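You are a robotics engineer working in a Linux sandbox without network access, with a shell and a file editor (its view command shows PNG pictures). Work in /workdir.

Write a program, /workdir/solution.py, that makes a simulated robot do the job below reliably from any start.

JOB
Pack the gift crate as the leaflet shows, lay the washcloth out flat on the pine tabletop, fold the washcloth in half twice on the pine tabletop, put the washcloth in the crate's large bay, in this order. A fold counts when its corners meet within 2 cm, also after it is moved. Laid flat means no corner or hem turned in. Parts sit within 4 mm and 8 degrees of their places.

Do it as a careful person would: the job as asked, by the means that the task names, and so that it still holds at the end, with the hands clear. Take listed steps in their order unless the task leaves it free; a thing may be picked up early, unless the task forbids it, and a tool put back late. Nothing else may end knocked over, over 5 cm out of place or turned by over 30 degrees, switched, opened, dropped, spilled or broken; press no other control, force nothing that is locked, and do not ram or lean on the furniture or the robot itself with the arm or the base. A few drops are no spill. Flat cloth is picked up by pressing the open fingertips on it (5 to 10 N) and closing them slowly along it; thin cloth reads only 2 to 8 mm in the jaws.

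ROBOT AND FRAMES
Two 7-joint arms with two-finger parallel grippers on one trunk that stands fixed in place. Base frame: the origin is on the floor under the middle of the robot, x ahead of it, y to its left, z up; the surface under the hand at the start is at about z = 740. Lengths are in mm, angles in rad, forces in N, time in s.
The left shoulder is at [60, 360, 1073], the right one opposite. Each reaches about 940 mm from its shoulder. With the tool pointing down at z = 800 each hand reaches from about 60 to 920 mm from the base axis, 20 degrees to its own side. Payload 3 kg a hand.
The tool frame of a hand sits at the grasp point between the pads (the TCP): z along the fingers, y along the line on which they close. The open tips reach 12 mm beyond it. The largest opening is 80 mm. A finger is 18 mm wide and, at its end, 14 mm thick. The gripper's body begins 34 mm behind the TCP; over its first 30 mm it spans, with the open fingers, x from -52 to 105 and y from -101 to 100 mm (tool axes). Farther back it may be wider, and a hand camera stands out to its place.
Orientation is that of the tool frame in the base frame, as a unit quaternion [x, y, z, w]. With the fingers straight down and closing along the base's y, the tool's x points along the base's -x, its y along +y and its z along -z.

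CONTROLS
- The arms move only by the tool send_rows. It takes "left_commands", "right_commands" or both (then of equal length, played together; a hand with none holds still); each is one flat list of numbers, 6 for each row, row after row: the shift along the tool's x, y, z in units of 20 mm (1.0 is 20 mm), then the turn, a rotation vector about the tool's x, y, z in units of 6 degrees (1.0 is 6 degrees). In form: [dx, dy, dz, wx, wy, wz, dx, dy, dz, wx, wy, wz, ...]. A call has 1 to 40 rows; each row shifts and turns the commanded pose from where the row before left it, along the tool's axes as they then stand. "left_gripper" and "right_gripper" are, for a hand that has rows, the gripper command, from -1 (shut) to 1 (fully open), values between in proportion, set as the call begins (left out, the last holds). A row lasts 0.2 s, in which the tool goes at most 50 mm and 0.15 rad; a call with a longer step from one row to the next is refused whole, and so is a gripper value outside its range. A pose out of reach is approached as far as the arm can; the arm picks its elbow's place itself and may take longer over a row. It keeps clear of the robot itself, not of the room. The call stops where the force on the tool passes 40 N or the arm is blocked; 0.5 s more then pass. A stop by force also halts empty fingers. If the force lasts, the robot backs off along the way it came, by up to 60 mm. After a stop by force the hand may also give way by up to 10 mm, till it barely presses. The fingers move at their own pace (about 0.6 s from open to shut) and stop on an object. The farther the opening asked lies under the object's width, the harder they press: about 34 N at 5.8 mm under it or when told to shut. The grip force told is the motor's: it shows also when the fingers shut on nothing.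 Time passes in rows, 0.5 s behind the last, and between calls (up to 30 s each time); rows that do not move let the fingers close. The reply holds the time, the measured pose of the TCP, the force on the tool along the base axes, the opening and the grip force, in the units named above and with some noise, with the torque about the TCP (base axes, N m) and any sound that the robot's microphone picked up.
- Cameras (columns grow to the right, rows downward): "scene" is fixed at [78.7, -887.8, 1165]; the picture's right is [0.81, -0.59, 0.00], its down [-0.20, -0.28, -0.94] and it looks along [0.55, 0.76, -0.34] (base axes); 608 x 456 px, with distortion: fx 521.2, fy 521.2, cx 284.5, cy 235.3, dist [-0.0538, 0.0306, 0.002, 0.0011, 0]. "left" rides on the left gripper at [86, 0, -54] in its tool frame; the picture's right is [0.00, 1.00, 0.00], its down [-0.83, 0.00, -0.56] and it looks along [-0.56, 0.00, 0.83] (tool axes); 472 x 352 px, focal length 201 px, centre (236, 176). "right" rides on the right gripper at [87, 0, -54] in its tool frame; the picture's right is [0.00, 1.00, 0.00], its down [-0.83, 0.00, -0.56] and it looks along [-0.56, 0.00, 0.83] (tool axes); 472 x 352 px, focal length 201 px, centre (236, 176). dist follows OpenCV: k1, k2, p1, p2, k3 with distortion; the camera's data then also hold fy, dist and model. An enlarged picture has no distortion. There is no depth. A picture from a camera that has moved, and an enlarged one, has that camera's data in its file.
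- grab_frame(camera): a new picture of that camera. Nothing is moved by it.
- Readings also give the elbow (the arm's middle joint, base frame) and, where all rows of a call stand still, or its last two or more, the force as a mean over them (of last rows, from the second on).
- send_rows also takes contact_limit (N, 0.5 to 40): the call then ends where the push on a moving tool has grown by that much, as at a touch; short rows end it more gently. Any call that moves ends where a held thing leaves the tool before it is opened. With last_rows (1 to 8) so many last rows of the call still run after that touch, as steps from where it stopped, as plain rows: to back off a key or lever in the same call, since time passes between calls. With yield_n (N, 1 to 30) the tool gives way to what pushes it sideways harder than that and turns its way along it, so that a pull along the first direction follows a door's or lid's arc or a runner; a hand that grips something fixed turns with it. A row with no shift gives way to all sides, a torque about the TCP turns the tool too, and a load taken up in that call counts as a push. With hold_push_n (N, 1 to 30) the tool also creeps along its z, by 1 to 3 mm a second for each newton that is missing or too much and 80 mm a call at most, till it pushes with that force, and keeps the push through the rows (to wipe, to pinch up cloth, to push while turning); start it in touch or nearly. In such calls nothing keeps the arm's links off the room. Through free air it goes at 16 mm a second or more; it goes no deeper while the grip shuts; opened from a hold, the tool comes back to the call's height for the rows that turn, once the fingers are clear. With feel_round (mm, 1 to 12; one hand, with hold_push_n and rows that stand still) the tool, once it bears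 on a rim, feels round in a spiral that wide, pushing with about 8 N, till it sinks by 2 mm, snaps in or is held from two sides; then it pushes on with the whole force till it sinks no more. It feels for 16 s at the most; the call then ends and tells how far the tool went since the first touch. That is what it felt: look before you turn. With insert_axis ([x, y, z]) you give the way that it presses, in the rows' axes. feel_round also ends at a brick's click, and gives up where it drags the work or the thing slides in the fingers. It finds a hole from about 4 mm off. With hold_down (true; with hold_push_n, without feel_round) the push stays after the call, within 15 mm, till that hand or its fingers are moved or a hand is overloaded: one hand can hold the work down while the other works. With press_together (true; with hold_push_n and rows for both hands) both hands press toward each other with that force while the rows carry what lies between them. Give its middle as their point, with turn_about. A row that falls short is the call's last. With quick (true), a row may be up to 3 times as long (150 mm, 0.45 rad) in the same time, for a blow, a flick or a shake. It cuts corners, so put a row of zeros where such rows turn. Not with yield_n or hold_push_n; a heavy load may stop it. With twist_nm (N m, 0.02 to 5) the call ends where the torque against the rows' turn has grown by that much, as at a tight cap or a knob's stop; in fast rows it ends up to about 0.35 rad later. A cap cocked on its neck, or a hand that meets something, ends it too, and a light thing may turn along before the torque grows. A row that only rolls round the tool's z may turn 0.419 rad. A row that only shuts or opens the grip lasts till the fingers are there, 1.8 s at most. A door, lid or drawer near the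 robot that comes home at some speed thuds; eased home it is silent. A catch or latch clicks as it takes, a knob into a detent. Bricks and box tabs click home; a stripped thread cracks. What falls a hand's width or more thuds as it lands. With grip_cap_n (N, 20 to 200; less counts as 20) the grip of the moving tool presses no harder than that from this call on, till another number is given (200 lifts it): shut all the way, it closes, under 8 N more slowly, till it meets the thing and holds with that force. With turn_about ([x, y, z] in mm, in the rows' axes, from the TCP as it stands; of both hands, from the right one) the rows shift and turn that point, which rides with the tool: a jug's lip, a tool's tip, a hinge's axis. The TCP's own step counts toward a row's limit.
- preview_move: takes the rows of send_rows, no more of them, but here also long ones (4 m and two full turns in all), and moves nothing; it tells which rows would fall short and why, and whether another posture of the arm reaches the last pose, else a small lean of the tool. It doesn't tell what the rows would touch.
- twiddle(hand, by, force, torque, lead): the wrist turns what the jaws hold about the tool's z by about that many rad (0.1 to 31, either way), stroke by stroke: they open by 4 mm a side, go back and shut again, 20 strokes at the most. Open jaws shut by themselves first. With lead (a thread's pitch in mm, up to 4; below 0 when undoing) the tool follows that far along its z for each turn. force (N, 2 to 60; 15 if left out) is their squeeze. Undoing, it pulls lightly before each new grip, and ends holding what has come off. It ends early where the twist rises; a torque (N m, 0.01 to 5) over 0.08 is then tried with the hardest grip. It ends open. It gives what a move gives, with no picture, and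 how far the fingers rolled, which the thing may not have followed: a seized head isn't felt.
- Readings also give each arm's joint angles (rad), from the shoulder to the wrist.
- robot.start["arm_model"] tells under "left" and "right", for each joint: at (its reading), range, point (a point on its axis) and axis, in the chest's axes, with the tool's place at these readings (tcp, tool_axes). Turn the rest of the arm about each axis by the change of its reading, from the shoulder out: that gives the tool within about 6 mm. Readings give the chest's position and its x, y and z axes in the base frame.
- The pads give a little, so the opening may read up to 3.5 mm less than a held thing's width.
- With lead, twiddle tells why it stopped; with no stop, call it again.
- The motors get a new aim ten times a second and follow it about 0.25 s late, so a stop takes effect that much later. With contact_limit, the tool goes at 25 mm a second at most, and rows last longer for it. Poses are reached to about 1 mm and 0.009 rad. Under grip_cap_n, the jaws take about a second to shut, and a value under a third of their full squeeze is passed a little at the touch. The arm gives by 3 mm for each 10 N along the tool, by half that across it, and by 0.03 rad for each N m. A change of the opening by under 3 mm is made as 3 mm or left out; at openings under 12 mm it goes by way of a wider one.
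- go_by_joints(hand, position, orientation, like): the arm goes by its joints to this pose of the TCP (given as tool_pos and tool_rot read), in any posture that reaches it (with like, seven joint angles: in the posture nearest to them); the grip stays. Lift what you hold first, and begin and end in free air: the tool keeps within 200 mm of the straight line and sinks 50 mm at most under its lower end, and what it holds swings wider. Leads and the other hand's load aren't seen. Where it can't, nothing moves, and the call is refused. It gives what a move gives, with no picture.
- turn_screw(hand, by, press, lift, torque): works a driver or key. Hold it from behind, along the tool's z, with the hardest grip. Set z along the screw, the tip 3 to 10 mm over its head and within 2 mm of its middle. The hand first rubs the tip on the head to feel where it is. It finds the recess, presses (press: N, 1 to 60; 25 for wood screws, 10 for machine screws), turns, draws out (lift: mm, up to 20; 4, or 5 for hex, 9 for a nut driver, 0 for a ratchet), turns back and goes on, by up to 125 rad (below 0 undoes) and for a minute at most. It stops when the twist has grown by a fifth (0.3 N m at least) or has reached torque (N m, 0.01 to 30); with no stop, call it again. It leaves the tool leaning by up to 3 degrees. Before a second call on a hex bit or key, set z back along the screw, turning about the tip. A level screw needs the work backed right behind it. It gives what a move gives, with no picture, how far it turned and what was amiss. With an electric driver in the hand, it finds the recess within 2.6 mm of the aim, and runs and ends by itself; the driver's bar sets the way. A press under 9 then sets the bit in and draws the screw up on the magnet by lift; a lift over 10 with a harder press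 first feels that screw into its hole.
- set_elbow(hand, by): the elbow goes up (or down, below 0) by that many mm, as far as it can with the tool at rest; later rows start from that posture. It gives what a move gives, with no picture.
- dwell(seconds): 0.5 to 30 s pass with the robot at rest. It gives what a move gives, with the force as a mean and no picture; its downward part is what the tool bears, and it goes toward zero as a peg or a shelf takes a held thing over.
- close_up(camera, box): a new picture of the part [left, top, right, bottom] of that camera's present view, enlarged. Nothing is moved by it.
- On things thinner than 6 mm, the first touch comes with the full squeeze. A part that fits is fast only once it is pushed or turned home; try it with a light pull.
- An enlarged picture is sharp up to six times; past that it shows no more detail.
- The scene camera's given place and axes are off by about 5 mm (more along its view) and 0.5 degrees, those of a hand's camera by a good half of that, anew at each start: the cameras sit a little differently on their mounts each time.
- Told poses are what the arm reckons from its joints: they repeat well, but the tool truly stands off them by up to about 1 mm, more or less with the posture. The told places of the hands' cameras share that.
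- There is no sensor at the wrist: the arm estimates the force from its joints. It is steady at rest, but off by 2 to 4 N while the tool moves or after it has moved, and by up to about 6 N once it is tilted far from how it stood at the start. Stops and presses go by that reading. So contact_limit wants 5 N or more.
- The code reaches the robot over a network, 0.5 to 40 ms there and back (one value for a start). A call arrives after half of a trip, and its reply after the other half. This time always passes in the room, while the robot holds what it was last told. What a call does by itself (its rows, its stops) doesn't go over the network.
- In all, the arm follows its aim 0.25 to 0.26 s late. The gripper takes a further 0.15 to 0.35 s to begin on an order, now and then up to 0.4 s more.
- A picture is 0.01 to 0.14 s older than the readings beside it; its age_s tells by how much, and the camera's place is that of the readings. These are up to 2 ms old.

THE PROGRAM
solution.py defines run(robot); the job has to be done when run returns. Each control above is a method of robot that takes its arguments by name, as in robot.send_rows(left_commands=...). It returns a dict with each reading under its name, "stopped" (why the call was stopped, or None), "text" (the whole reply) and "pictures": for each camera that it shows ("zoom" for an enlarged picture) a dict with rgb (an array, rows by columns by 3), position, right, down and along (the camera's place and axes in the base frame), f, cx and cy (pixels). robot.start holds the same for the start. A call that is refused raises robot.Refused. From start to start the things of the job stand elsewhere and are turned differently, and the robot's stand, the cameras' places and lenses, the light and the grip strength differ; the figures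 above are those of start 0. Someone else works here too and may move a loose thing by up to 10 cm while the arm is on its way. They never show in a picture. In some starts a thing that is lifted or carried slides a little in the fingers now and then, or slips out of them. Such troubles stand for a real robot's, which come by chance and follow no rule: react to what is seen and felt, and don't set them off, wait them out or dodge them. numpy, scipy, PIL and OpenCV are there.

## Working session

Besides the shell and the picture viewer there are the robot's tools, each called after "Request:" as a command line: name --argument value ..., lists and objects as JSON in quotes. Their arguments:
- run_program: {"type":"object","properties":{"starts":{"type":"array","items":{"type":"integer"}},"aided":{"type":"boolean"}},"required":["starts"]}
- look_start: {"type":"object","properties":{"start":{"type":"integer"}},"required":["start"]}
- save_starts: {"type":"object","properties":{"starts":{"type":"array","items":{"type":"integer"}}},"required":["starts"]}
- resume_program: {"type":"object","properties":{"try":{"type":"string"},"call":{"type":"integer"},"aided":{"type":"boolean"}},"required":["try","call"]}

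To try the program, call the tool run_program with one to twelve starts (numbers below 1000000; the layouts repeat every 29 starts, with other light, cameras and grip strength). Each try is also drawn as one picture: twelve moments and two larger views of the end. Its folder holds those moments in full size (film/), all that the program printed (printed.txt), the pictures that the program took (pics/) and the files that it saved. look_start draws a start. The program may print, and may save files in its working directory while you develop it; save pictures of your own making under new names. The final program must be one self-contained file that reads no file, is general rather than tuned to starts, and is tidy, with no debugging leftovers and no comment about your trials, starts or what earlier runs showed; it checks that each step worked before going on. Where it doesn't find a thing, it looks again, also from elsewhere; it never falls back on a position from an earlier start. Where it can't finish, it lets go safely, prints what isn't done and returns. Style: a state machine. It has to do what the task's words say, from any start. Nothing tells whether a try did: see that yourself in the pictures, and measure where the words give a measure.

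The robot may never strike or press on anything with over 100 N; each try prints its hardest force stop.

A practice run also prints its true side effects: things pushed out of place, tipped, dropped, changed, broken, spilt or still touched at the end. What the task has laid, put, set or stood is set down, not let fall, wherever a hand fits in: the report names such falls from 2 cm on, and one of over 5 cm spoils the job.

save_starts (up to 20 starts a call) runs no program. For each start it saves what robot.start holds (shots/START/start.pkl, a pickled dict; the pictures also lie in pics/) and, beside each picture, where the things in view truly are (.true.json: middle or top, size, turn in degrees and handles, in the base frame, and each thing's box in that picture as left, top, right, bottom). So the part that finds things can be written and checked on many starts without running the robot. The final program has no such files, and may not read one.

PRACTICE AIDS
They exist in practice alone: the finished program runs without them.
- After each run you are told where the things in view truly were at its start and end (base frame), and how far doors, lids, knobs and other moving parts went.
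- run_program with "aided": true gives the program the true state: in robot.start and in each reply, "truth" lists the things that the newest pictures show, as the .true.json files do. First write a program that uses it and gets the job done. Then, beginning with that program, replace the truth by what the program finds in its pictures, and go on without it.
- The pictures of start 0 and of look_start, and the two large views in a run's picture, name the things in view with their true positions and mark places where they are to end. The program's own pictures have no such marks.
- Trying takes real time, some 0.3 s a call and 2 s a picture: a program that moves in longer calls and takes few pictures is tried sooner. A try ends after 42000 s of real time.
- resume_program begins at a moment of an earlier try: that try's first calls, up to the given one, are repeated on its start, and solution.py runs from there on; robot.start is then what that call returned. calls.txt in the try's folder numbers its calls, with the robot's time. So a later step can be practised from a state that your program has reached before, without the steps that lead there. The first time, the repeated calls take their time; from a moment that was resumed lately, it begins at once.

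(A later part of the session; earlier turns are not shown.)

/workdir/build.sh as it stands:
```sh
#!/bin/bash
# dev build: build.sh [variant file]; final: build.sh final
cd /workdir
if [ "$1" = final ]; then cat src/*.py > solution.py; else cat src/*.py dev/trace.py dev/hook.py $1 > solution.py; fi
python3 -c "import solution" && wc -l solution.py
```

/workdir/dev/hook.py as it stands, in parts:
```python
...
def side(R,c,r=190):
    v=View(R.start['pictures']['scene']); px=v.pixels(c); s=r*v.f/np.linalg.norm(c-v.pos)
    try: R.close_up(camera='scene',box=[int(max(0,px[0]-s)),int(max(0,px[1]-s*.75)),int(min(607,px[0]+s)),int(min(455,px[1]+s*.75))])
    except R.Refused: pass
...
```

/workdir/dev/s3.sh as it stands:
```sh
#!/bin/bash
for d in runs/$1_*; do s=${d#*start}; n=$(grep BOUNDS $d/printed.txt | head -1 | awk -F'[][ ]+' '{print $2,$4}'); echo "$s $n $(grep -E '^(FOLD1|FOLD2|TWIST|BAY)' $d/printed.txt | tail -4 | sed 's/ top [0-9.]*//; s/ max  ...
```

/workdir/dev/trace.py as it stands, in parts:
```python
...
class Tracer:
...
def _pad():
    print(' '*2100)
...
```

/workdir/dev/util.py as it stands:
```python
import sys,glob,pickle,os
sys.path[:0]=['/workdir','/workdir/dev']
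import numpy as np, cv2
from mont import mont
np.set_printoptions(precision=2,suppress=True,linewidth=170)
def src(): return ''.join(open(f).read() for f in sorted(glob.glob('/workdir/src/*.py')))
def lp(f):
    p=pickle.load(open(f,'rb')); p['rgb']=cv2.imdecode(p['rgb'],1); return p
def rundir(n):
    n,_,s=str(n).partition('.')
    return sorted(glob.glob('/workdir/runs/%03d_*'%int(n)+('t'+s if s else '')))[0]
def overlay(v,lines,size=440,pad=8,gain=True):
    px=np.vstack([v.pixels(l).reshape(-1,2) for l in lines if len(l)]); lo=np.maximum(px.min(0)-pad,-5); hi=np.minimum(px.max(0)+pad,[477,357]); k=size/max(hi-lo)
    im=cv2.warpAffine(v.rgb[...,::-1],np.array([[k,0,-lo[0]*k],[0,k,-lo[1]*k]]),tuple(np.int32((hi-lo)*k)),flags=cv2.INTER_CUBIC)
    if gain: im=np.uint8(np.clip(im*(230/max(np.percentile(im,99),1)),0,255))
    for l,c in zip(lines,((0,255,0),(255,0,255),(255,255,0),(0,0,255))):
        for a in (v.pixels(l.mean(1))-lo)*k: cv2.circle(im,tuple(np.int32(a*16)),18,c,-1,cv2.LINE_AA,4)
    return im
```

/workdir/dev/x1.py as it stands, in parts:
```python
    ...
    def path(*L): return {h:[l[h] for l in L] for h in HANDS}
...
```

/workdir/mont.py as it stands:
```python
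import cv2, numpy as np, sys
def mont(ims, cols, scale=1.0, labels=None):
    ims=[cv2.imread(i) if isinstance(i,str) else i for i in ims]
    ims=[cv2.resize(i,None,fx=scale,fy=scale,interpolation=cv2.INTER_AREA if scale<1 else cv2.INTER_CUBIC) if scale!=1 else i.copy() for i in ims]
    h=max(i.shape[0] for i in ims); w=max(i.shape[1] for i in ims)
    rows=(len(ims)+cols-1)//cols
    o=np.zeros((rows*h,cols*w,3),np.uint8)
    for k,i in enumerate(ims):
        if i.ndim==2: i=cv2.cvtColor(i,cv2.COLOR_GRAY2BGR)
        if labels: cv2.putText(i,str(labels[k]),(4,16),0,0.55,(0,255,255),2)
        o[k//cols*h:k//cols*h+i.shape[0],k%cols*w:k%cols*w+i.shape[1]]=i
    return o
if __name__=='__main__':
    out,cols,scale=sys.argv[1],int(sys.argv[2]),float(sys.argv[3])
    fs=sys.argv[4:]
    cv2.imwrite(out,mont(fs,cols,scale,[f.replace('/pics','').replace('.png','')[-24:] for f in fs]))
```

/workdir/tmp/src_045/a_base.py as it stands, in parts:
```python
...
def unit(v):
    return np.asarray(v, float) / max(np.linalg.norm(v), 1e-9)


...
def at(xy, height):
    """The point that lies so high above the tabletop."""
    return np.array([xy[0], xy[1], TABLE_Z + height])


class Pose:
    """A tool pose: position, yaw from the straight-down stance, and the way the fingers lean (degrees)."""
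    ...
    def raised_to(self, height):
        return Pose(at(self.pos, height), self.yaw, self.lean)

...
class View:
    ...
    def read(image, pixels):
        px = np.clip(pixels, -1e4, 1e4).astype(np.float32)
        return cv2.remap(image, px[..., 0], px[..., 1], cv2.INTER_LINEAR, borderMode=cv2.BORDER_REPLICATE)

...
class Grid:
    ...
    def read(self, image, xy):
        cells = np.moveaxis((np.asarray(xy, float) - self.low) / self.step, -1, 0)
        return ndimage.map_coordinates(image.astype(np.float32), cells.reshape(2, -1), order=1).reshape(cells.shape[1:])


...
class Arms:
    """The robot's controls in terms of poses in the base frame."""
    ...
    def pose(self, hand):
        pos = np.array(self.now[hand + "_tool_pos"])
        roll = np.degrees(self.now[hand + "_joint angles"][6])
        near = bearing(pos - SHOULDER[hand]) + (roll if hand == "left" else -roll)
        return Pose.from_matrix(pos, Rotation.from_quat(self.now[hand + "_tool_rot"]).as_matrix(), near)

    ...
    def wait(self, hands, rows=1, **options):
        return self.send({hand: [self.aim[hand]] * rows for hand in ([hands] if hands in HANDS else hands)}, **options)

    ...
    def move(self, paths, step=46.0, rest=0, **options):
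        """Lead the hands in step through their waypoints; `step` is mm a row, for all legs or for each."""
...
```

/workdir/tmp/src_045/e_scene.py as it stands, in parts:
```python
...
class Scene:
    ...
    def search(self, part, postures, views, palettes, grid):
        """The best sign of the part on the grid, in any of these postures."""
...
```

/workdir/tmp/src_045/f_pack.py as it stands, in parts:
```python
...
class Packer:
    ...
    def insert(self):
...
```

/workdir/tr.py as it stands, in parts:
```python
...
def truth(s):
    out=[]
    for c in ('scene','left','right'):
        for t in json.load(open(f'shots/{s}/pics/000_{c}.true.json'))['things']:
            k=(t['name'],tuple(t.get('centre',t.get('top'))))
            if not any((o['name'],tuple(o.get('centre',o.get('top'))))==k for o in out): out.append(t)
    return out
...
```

```bash
cd /workdir; grep -nE '^(FLAT|FOLD1|FOLD2|TWIST|BAY|[a-z_]+: )' runs/047_start379/printed.txt runs/047_start380/printed.txt | cut -d/ -f2- | sed 's/printed.txt//' | cut -c1-150; python3 - <<'E'
import sys,re; sys.path.insert(0,'dev')
from util import *
ims=[];lab=[]
for s in (379,380):
    d=f'runs/047_start{s}'; L=open(d+'/printed.txt').read().split('\n'); got={}
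    for i,l in enumerate(L):
        t=l.split(' ')[0]
        if t in('FLAT','FOLD1','FOLD2','BAY'):
            n=int(re.search(r'#(\d+)',L[i-1])[1]); got.setdefault(t,[]).append(n)
    for t,n in (('FLAT',got['FLAT'][-1]),('FOLD1',got['FOLD1'][-1]),('FOLD2',got['FOLD2'][-1])):
        p=lp(d+'/c%03d.pkl'%n); im=p['rgb'][...,::-1]; ims.append(cv2.resize(np.uint8(np.clip(im*(235/np.percentile(im,99.5)),0,255)),(480,360))); lab.append(f'{s} {t}')
cv2.imwrite('tmp/a.png',mont(ims,3,1.0,lab))
E
```

```text
047_start379/:84:pick: the soap is not where it was
047_start379/:323:spread: the right hand has no proper hold of the washcloth
047_start379/:352:spread: a move with the washcloth fell short: stopped in row 6 (right hand): the held thing left the tool; the commanded pose is now
047_start379/:516:FLAT 0.79 27.0
047_start379/:517:spread: it did not work to lay the washcloth flat
047_start379/:590:FLAT 1.0 10.0
047_start379/:620:FOLD1 [-4,2,5] [0,-1,10] top 31.0
047_start379/:634:FOLD1 [2,2,9] [2,-1,6] top 17.0
047_start379/:665:FOLD2 [[1,0,8],[3,-4,18],[-1,-6,24]] max 6 top 43.0
047_start379/:676:TWIST [[0,3,8],[4,7,19],[5,4,26]] max 8 top 42.0
047_start379/:696:BAY [[-1,0,7],[6,-6,19],[9,-13,23]] max 16 top 45.0
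047_start380/:282:spread: the right hand has no proper hold of the washcloth
047_start380/:335:FLAT 1.0 8.0
047_start380/:355:FOLD1 [-6,2,4] [-6,-1,6] top 27.0
047_start380/:368:FOLD1 [6,1,6] [3,-2,5] top 17.0
047_start380/:399:FOLD2 [[5,-2,6],[9,-10,12],[8,-2,20]] max 13 top 39.0
047_start380/:411:TWIST [[1,6,5],[8,12,12],[-1,13,21]] max 14 top 35.0
047_start380/:431:BAY [[0,2,6],[10,1,13],[0,-2,20]] max 10 top 42.0
```

View /workdir/tmp/a.png

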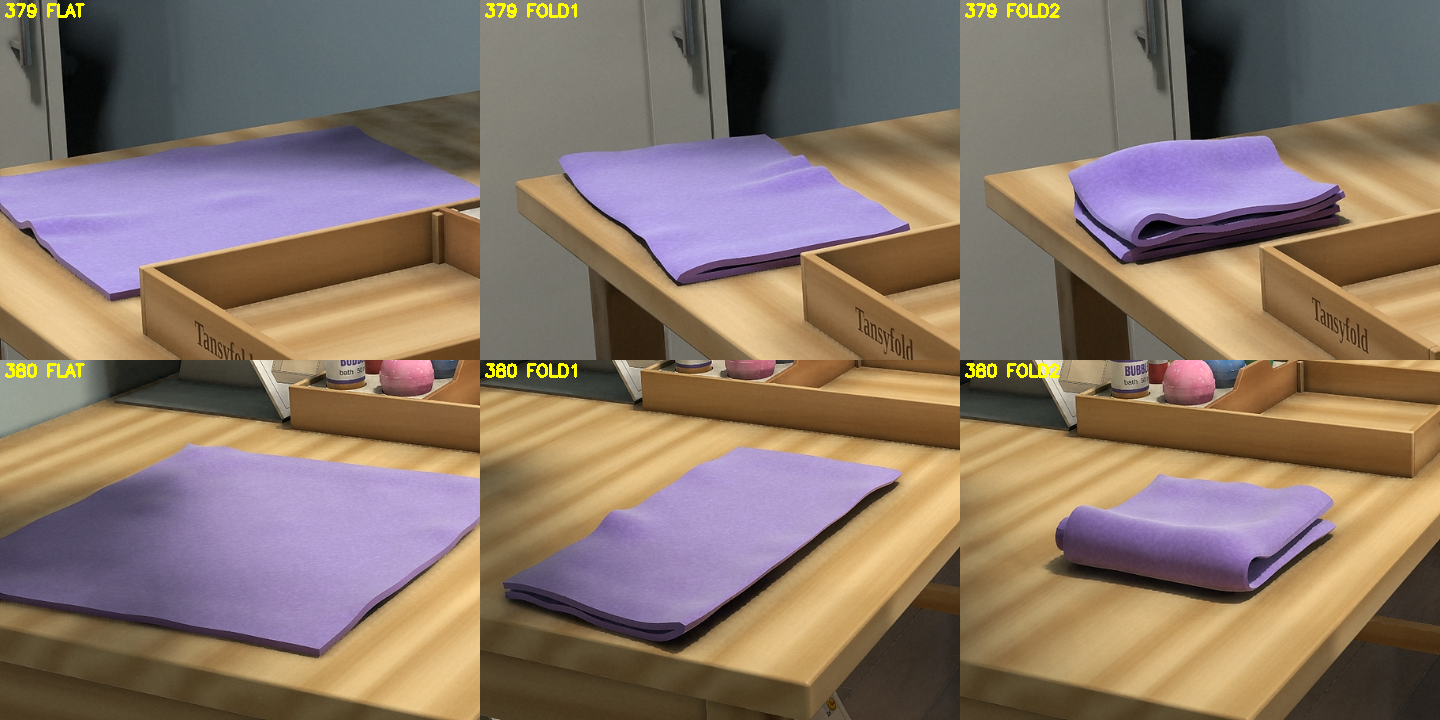

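```bash
cd /workdir && cat > dev/v10.py <<'E'
def run(robot):
    R=Tracer(robot); A=Arms(R)
    def log(tag):
        side(R,np.array([600,200,760.]),400); t=R.truth['washcloth']; side(R,np.array(t['centre']),130)
        c=np.array(R.truth['washcloth']['own_corners']); c=c[np.argsort(c[:,2])]
        print('PAT',tag,np.int32(c[0]),np.int32(c[1:]-c[0]).tolist(),'top',t['top_z']-740); return c,np.array(t['centre'])
    c,m=log('before')
    for inset,push,gap in ((18,15,0),(40,25,30)):
        p=c.mean(0)[:2]+inset*unit(m[:2]-c.mean(0)[:2]); yaw=-45
        A.move({'left':[A.pose('left').raised_to(200),Pose(at(p,120),yaw),Pose(at(p,48),yaw)]},gap=gap)
        A.move({'left':Pose(at(p,36),yaw)},step=4)
        A.wait('left',15,hold_push_n=push)
        A.move({'left':[A.pose('left').raised_to(60),Pose(at(p+(0,120),250),0)]},step=[8,40])
        c,m=log(f'{inset} {push}')
    _pad()
E
./build.sh dev/v10.py; sed -n 663,665p runs/047_start379/printed.txt | cut -c1-100; sed -n 397,399p runs/047_start380/printed.txt | cut -c1-100; tail -3 runs/047_start379/calls.txt; grep -n "^37[0-9] " runs/047_start379/calls.txt | tr '\n' ' '
```

```text
2451 solution.py
SHAPE 0.24 [147. 144. 145. 143.] [2. 5. 0. 2.]
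  #375 close_up {'camera': 'scene', 'box': [63, 209, 205, 315]}
FOLD2 [[1,0,8],[3,-4,18],[-1,-6,24]] max 6 top 43.0
SHAPE 0.26 [153. 151. 149. 150.] [10.  3.  5.  1.]
  #226 close_up {'camera': 'scene', 'box': [99, 222, 332, 396]}
FOLD2 [[5,-2,6],[9,-10,12],[8,-2,20]] max 13 top 39.0
392 822.8 s close_up
393 826.5 s send_rows
394 828.6 s go_by_joints
370:370 781.2 s send_rows 371:371 783.1 s send_rows 372:372 785.0 s send_rows 373:373 785.0 s grab_frame 374:374 785.1 s close_up 375:375 785.2 s close_up 376:376 789.0 s send_rows 377:377 790.8 s send_rows 378:378 793.0 s send_rows 379:379 796.1 s send_rows 
```

Request:
resume_program --try "047_start379" --call 375 --aided true

```text
start 379: the program crashed; ended at 785 s after 0 calls; force stops 0; side effects: none; picture: runs/048_start379/film.png
truly, at the start (base frame, mm): crate divider middle [647.0, -170.0, 771.0], turned 1.0 degrees; bubble bath bottle middle [792.0, -260.0, 782.0], turned 146.0 degrees; lip balm middle [718.0, -333.0, 769.0], turned 89.0 degrees; guest soap middle [709.0, -268.0, 760.0], turned 25.0 degrees; gift ball middle [494.0, -235.0, 765.0], turned -117.0 degrees; gift ball middle [583.0, -364.0, 765.0], turned -78.0 degrees; gift ball middle [509.0, -315.0, 765.0], turned 4.0 degrees; washcloth middle [645.0, 304.0, 759.0], its own corners [[634.0, 399.0, 743.0], [580.0, 305.0, 743.0], [721.0, 145.0, 743.0], [745.0, 359.0, 746.0]], 37% lying open; pine tabletop top [748.0, 40.0, 740.0], turned -90.0 degrees; crate's large bay top [592.0, -25.0, 745.0], turned -90.0 degrees; divider rest middle [647.0, -170.0, 749.0], turned -89.0 degrees; pine gift crate middle [656.0, -25.0, 760.0], turned -90.0 degrees; leaflet middle [932.0, -150.0, 873.0], turned -90.0 degrees
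truly, at the end (base frame, mm): crate divider middle [687.0, -30.0, 772.0], turned 90.0 degrees; bubble bath bottle middle [783.0, 34.0, 806.0], turned -154.0 degrees; lip balm middle [784.0, -16.0, 793.0], turned 59.0 degrees; guest soap middle [784.0, -84.0, 784.0], turned 90.0 degrees; gift ball middle [722.0, 32.0, 789.0], turned 17.0 degrees; gift ball middle [723.0, -32.0, 789.0], turned 176.0 degrees; gift ball middle [723.0, -95.0, 789.0], turned 4.0 degrees; washcloth middle [538.0, 265.0, 755.0], its own corners [[605.0, 199.0, 751.0], [604.0, 199.0, 743.0], [603.0, 193.0, 767.0], [607.0, 195.0, 761.0]], 25% lying open; pine tabletop top [748.0, 40.0, 740.0], turned -90.0 degrees; crate's large bay top [591.0, -30.0, 745.0], turned -90.0 degrees; pine gift crate middle [656.0, -30.0, 760.0], turned -90.0 degrees
truly, parts that move: light switch rocker turns from -7 (shut) to 7 (open) degrees: 7 at the start, 7 to 7 on the way, 7 at the end
Traceback (most recent call last):
  File "solution.py", line 2443, in run
    c,m=log('before')
        ~~~^^^^^^^^^^
  File "solution.py", line 2440, in log
    side(R,np.array([600,200,760.]),400); t=R.truth['washcloth']; side(R,np.array(t['centre']),130)
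    ~~~~^^^^^^^^^^^^^^^^^^^^^^^^^^^^^^^^
  File "solution.py", line 2402, in side
    v=View(R.start['pictures']['scene']); px=v.pixels(c); s=r*v.f/np.linalg.norm(c-v.pos)
           ~~~~~~~~~~~~~~~~~~~^^^^^^^^^
KeyError: 'scene'
```

Request:
resume_program --try "047_start380" --call 226 --aided true

```text
start 380: the program crashed; ended at 451 s after 0 calls; force stops 0; side effects: none; picture: runs/049_start380/film.png
truly, at the start (base frame, mm): crate divider middle [529.0, -230.0, 771.0], turned -7.0 degrees; bubble bath bottle middle [530.0, -342.0, 782.0], turned -22.0 degrees; lip balm middle [393.0, -315.0, 769.0], turned -159.0 degrees; guest soap middle [633.0, -303.0, 760.0], turned -127.0 degrees; gift ball middle [382.0, -388.0, 765.0], turned -43.0 degrees; gift ball middle [607.0, -390.0, 765.0], turned 98.0 degrees; gift ball middle [460.0, -297.0, 765.0], turned -177.0 degrees; washcloth middle [538.0, 279.0, 758.0], its own corners [[522.0, 374.0, 743.0], [474.0, 275.0, 743.0], [621.0, 120.0, 743.0], [629.0, 342.0, 744.0]], 37% lying open; pine tabletop top [648.0, -10.0, 740.0], turned -90.0 degrees; crate's large bay top [492.0, -75.0, 745.0], turned -90.0 degrees; pine gift crate middle [556.0, -75.0, 760.0], turned -90.0 degrees; divider rest middle [529.0, -230.0, 749.0], turned -97.0 degrees
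truly, at the end (base frame, mm): crate divider middle [587.0, -80.0, 772.0], turned 90.0 degrees; bubble bath bottle middle [685.0, -16.0, 806.0], turned -22.0 degrees; lip balm middle [684.0, -66.0, 793.0], turned -158.0 degrees; guest soap middle [683.0, -134.0, 784.0], turned -90.0 degrees; gift ball middle [623.0, -18.0, 789.0], turned -1.0 degrees; gift ball middle [623.0, -82.0, 789.0], turned 51.0 degrees; gift ball middle [623.0, -145.0, 789.0], turned 152.0 degrees; washcloth middle [487.0, 217.0, 754.0], its own corners [[555.0, 150.0, 749.0], [559.0, 142.0, 755.0], [558.0, 150.0, 763.0], [550.0, 152.0, 743.0]], 27% lying open; pine tabletop top [648.0, -10.0, 740.0], turned -90.0 degrees; crate's large bay top [491.0, -80.0, 745.0], turned -90.0 degrees; pine gift crate middle [556.0, -81.0, 760.0], turned -90.0 degrees
truly, parts that move: light switch rocker turns from -7 (shut) to 7 (open) degrees: 7 at the start, 7 to 7 on the way, 7 at the end
Traceback (most recent call last):
  File "solution.py", line 2443, in run
    c,m=log('before')
        ~~~^^^^^^^^^^
  File "solution.py", line 2440, in log
    side(R,np.array([600,200,760.]),400); t=R.truth['washcloth']; side(R,np.array(t['centre']),130)
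    ~~~~^^^^^^^^^^^^^^^^^^^^^^^^^^^^^^^^
  File "solution.py", line 2402, in side
    v=View(R.start['pictures']['scene']); px=v.pixels(c); s=r*v.f/np.linalg.norm(c-v.pos)
           ~~~~~~~~~~~~~~~~~~~^^^^^^^^^
KeyError: 'scene'
```

```bash
cd /workdir && grep -H "PAT\|CRASH\|Error" runs/04[89]_*/printed.txt | cut -c1-170
```

```text
runs/048_start379/printed.txt:KeyError: 'scene'
runs/049_start380/printed.txt:KeyError: 'scene'
```

```bash
cd /workdir && sed -i "s/    R=Tracer(robot); A=Arms(R)/    R=Tracer(robot); A=Arms(R); R.start['pictures']['scene']=R.grab_frame(camera='scene')['pictures']['scene']/" dev/v10.py && ./build.sh dev/v10.py
```

```text
2451 solution.py
```

Request:
resume_program --try "047_start379" --call 375 --aided true

```text
start 379: the program ran to its end; ended at 806 s after 15 calls; force stops 0; side effects: none; picture: runs/050_start379/film.png
truly, at the start (base frame, mm): crate divider middle [647.0, -170.0, 771.0], turned 1.0 degrees; bubble bath bottle middle [792.0, -260.0, 782.0], turned 146.0 degrees; lip balm middle [718.0, -333.0, 769.0], turned 89.0 degrees; guest soap middle [709.0, -268.0, 760.0], turned 25.0 degrees; gift ball middle [494.0, -235.0, 765.0], turned -117.0 degrees; gift ball middle [583.0, -364.0, 765.0], turned -78.0 degrees; gift ball middle [509.0, -315.0, 765.0], turned 4.0 degrees; washcloth middle [645.0, 304.0, 759.0], its own corners [[634.0, 399.0, 743.0], [580.0, 305.0, 743.0], [721.0, 145.0, 743.0], [745.0, 359.0, 746.0]], 37% lying open; pine tabletop top [748.0, 40.0, 740.0], turned -90.0 degrees; crate's large bay top [592.0, -25.0, 745.0], turned -90.0 degrees; divider rest middle [647.0, -170.0, 749.0], turned -89.0 degrees; pine gift crate middle [656.0, -25.0, 760.0],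 turned -90.0 degrees; leaflet middle [932.0, -150.0, 873.0], turned -90.0 degrees
truly, at the end (base frame, mm): crate divider middle [687.0, -30.0, 772.0], turned 90.0 degrees; bubble bath bottle middle [783.0, 34.0, 806.0], turned -154.0 degrees; lip balm middle [784.0, -16.0, 793.0], turned 59.0 degrees; guest soap middle [784.0, -84.0, 784.0], turned 90.0 degrees; gift ball middle [722.0, 32.0, 789.0], turned 17.0 degrees; gift ball middle [723.0, -32.0, 789.0], turned 176.0 degrees; gift ball middle [723.0, -95.0, 789.0], turned 4.0 degrees; washcloth middle [539.0, 264.0, 755.0], its own corners [[606.0, 199.0, 750.0], [605.0, 199.0, 743.0], [604.0, 192.0, 765.0], [609.0, 195.0, 761.0]], 26% lying open; pine tabletop top [748.0, 40.0, 740.0], turned -90.0 degrees; crate's large bay top [591.0, -30.0, 745.0], turned -90.0 degrees
3,193,759],[608,195,755]] 0.26 784.0 
  #13 t805.9 L[11] [576.0,346.4,979.8] y0.2 l[-0.5,-0.2] F[3.9,1.1,-1.2] g30.1 
        cloth [[606,199,750],[605,199,743],[604,192,765],[609,195,761]] 0.26 783.0 
  #14 close_up {'camera': 'scene', 'box': [0, 132, 343, 391]}
  #15 close_up {'camera': 'scene', 'box': [80, 221, 189, 303]}
PAT 40 25 [605 199 743] [[1, 0, 7], [4, -4, 18], [-1, -7, 22]] top 43.0
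```

Request:
resume_program --try "047_start380" --call 226 --aided true

```text
start 380: the program ran to its end; ended at 472 s after 15 calls; force stops 0; side effects: none; picture: runs/051_start380/film.png
truly, at the start (base frame, mm): crate divider middle [529.0, -230.0, 771.0], turned -7.0 degrees; bubble bath bottle middle [530.0, -342.0, 782.0], turned -22.0 degrees; lip balm middle [393.0, -315.0, 769.0], turned -159.0 degrees; guest soap middle [633.0, -303.0, 760.0], turned -127.0 degrees; gift ball middle [382.0, -388.0, 765.0], turned -43.0 degrees; gift ball middle [607.0, -390.0, 765.0], turned 98.0 degrees; gift ball middle [460.0, -297.0, 765.0], turned -177.0 degrees; washcloth middle [538.0, 279.0, 758.0], its own corners [[522.0, 374.0, 743.0], [474.0, 275.0, 743.0], [621.0, 120.0, 743.0], [629.0, 342.0, 744.0]], 37% lying open; pine tabletop top [648.0, -10.0, 740.0], turned -90.0 degrees; crate's large bay top [492.0, -75.0, 745.0], turned -90.0 degrees; pine gift crate middle [556.0, -75.0, 760.0], turned -90.0 degrees; divider rest middle [529.0, -230.0, 749.0], turned -97.0 degrees
truly, at the end (base frame, mm): crate divider middle [587.0, -80.0, 772.0], turned 90.0 degrees; bubble bath bottle middle [685.0, -16.0, 806.0], turned -22.0 degrees; lip balm middle [684.0, -66.0, 793.0], turned -158.0 degrees; guest soap middle [683.0, -134.0, 784.0], turned -90.0 degrees; gift ball middle [623.0, -18.0, 789.0], turned -1.0 degrees; gift ball middle [623.0, -82.0, 789.0], turned 51.0 degrees; gift ball middle [623.0, -145.0, 789.0], turned 152.0 degrees; washcloth middle [489.0, 217.0, 754.0], its own corners [[556.0, 150.0, 749.0], [561.0, 141.0, 755.0], [560.0, 150.0, 763.0], [551.0, 152.0, 743.0]], 27% lying open; pine tabletop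 top [648.0, -10.0, 740.0], turned -90.0 degrees; crate's large bay top [491.0, -80.0, 745.0], turned -90.0 degrees; pine gift crate middle [556.0, -81.0, 760.0], turned -90.0 degrees
1,758],[551,152,742]] 0.27 777.0 
  #13 t472.3 L[11] [527.8,296.6,980.2] y-0.2 l[0.2,0.1] F[-1.7,-1.2,-1.7] g30.0 
        cloth [[556,150,749],[561,141,755],[560,150,763],[551,152,743]] 0.27 778.0 
  #14 close_up {'camera': 'scene', 'box': [0, 100, 410, 455]}
  #15 close_up {'camera': 'scene', 'box': [125, 242, 303, 376]}
PAT 40 25 [551 152 743] [[5, -2, 6], [10, -11, 12], [9, -2, 20]] top 38.0
```

```bash
cd /workdir && grep -H "PAT\|CRASH\|Error" runs/05[01]_*/printed.txt | cut -c1-170
```

```text
runs/050_start379/printed.txt:PAT before [604 199 743] [[1, 0, 8], [3, -4, 18], [-1, -6, 24]] top 43.0
runs/050_start379/printed.txt:PAT 18 15 [604 199 743] [[1, 1, 7], [3, -4, 16], [-1, -7, 21]] top 43.0
runs/050_start379/printed.txt:PAT 40 25 [605 199 743] [[1, 0, 7], [4, -4, 18], [-1, -7, 22]] top 43.0
runs/051_start380/printed.txt:PAT before [550 152 743] [[5, -2, 6], [9, -10, 12], [8, -2, 20]] top 39.0
runs/051_start380/printed.txt:PAT 18 15 [550 152 743] [[5, -2, 6], [10, -11, 12], [9, -2, 20]] top 38.0
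runs/051_start380/printed.txt:PAT 40 25 [551 152 743] [[5, -2, 6], [10, -11, 12], [9, -2, 20]] top 38.0
```

```bash
cd /workdir; ./build.sh final && cp solution.py tmp/sol_052.py && diff tmp/sol_045.py solution.py
```

```text
2340 solution.py
1913c1913
<             (-50, 175, 30), (10, 138, 10), (-75, 100, 12), (-116, 58, 14), (-126, 42, 20), (-131, 35, 28))
---
>             (-50, 175, 30), (10, 138, 10), (-75, 100, 12), (-118, 58, 14), (-129, 42, 20), (-134, 35, 29))
```

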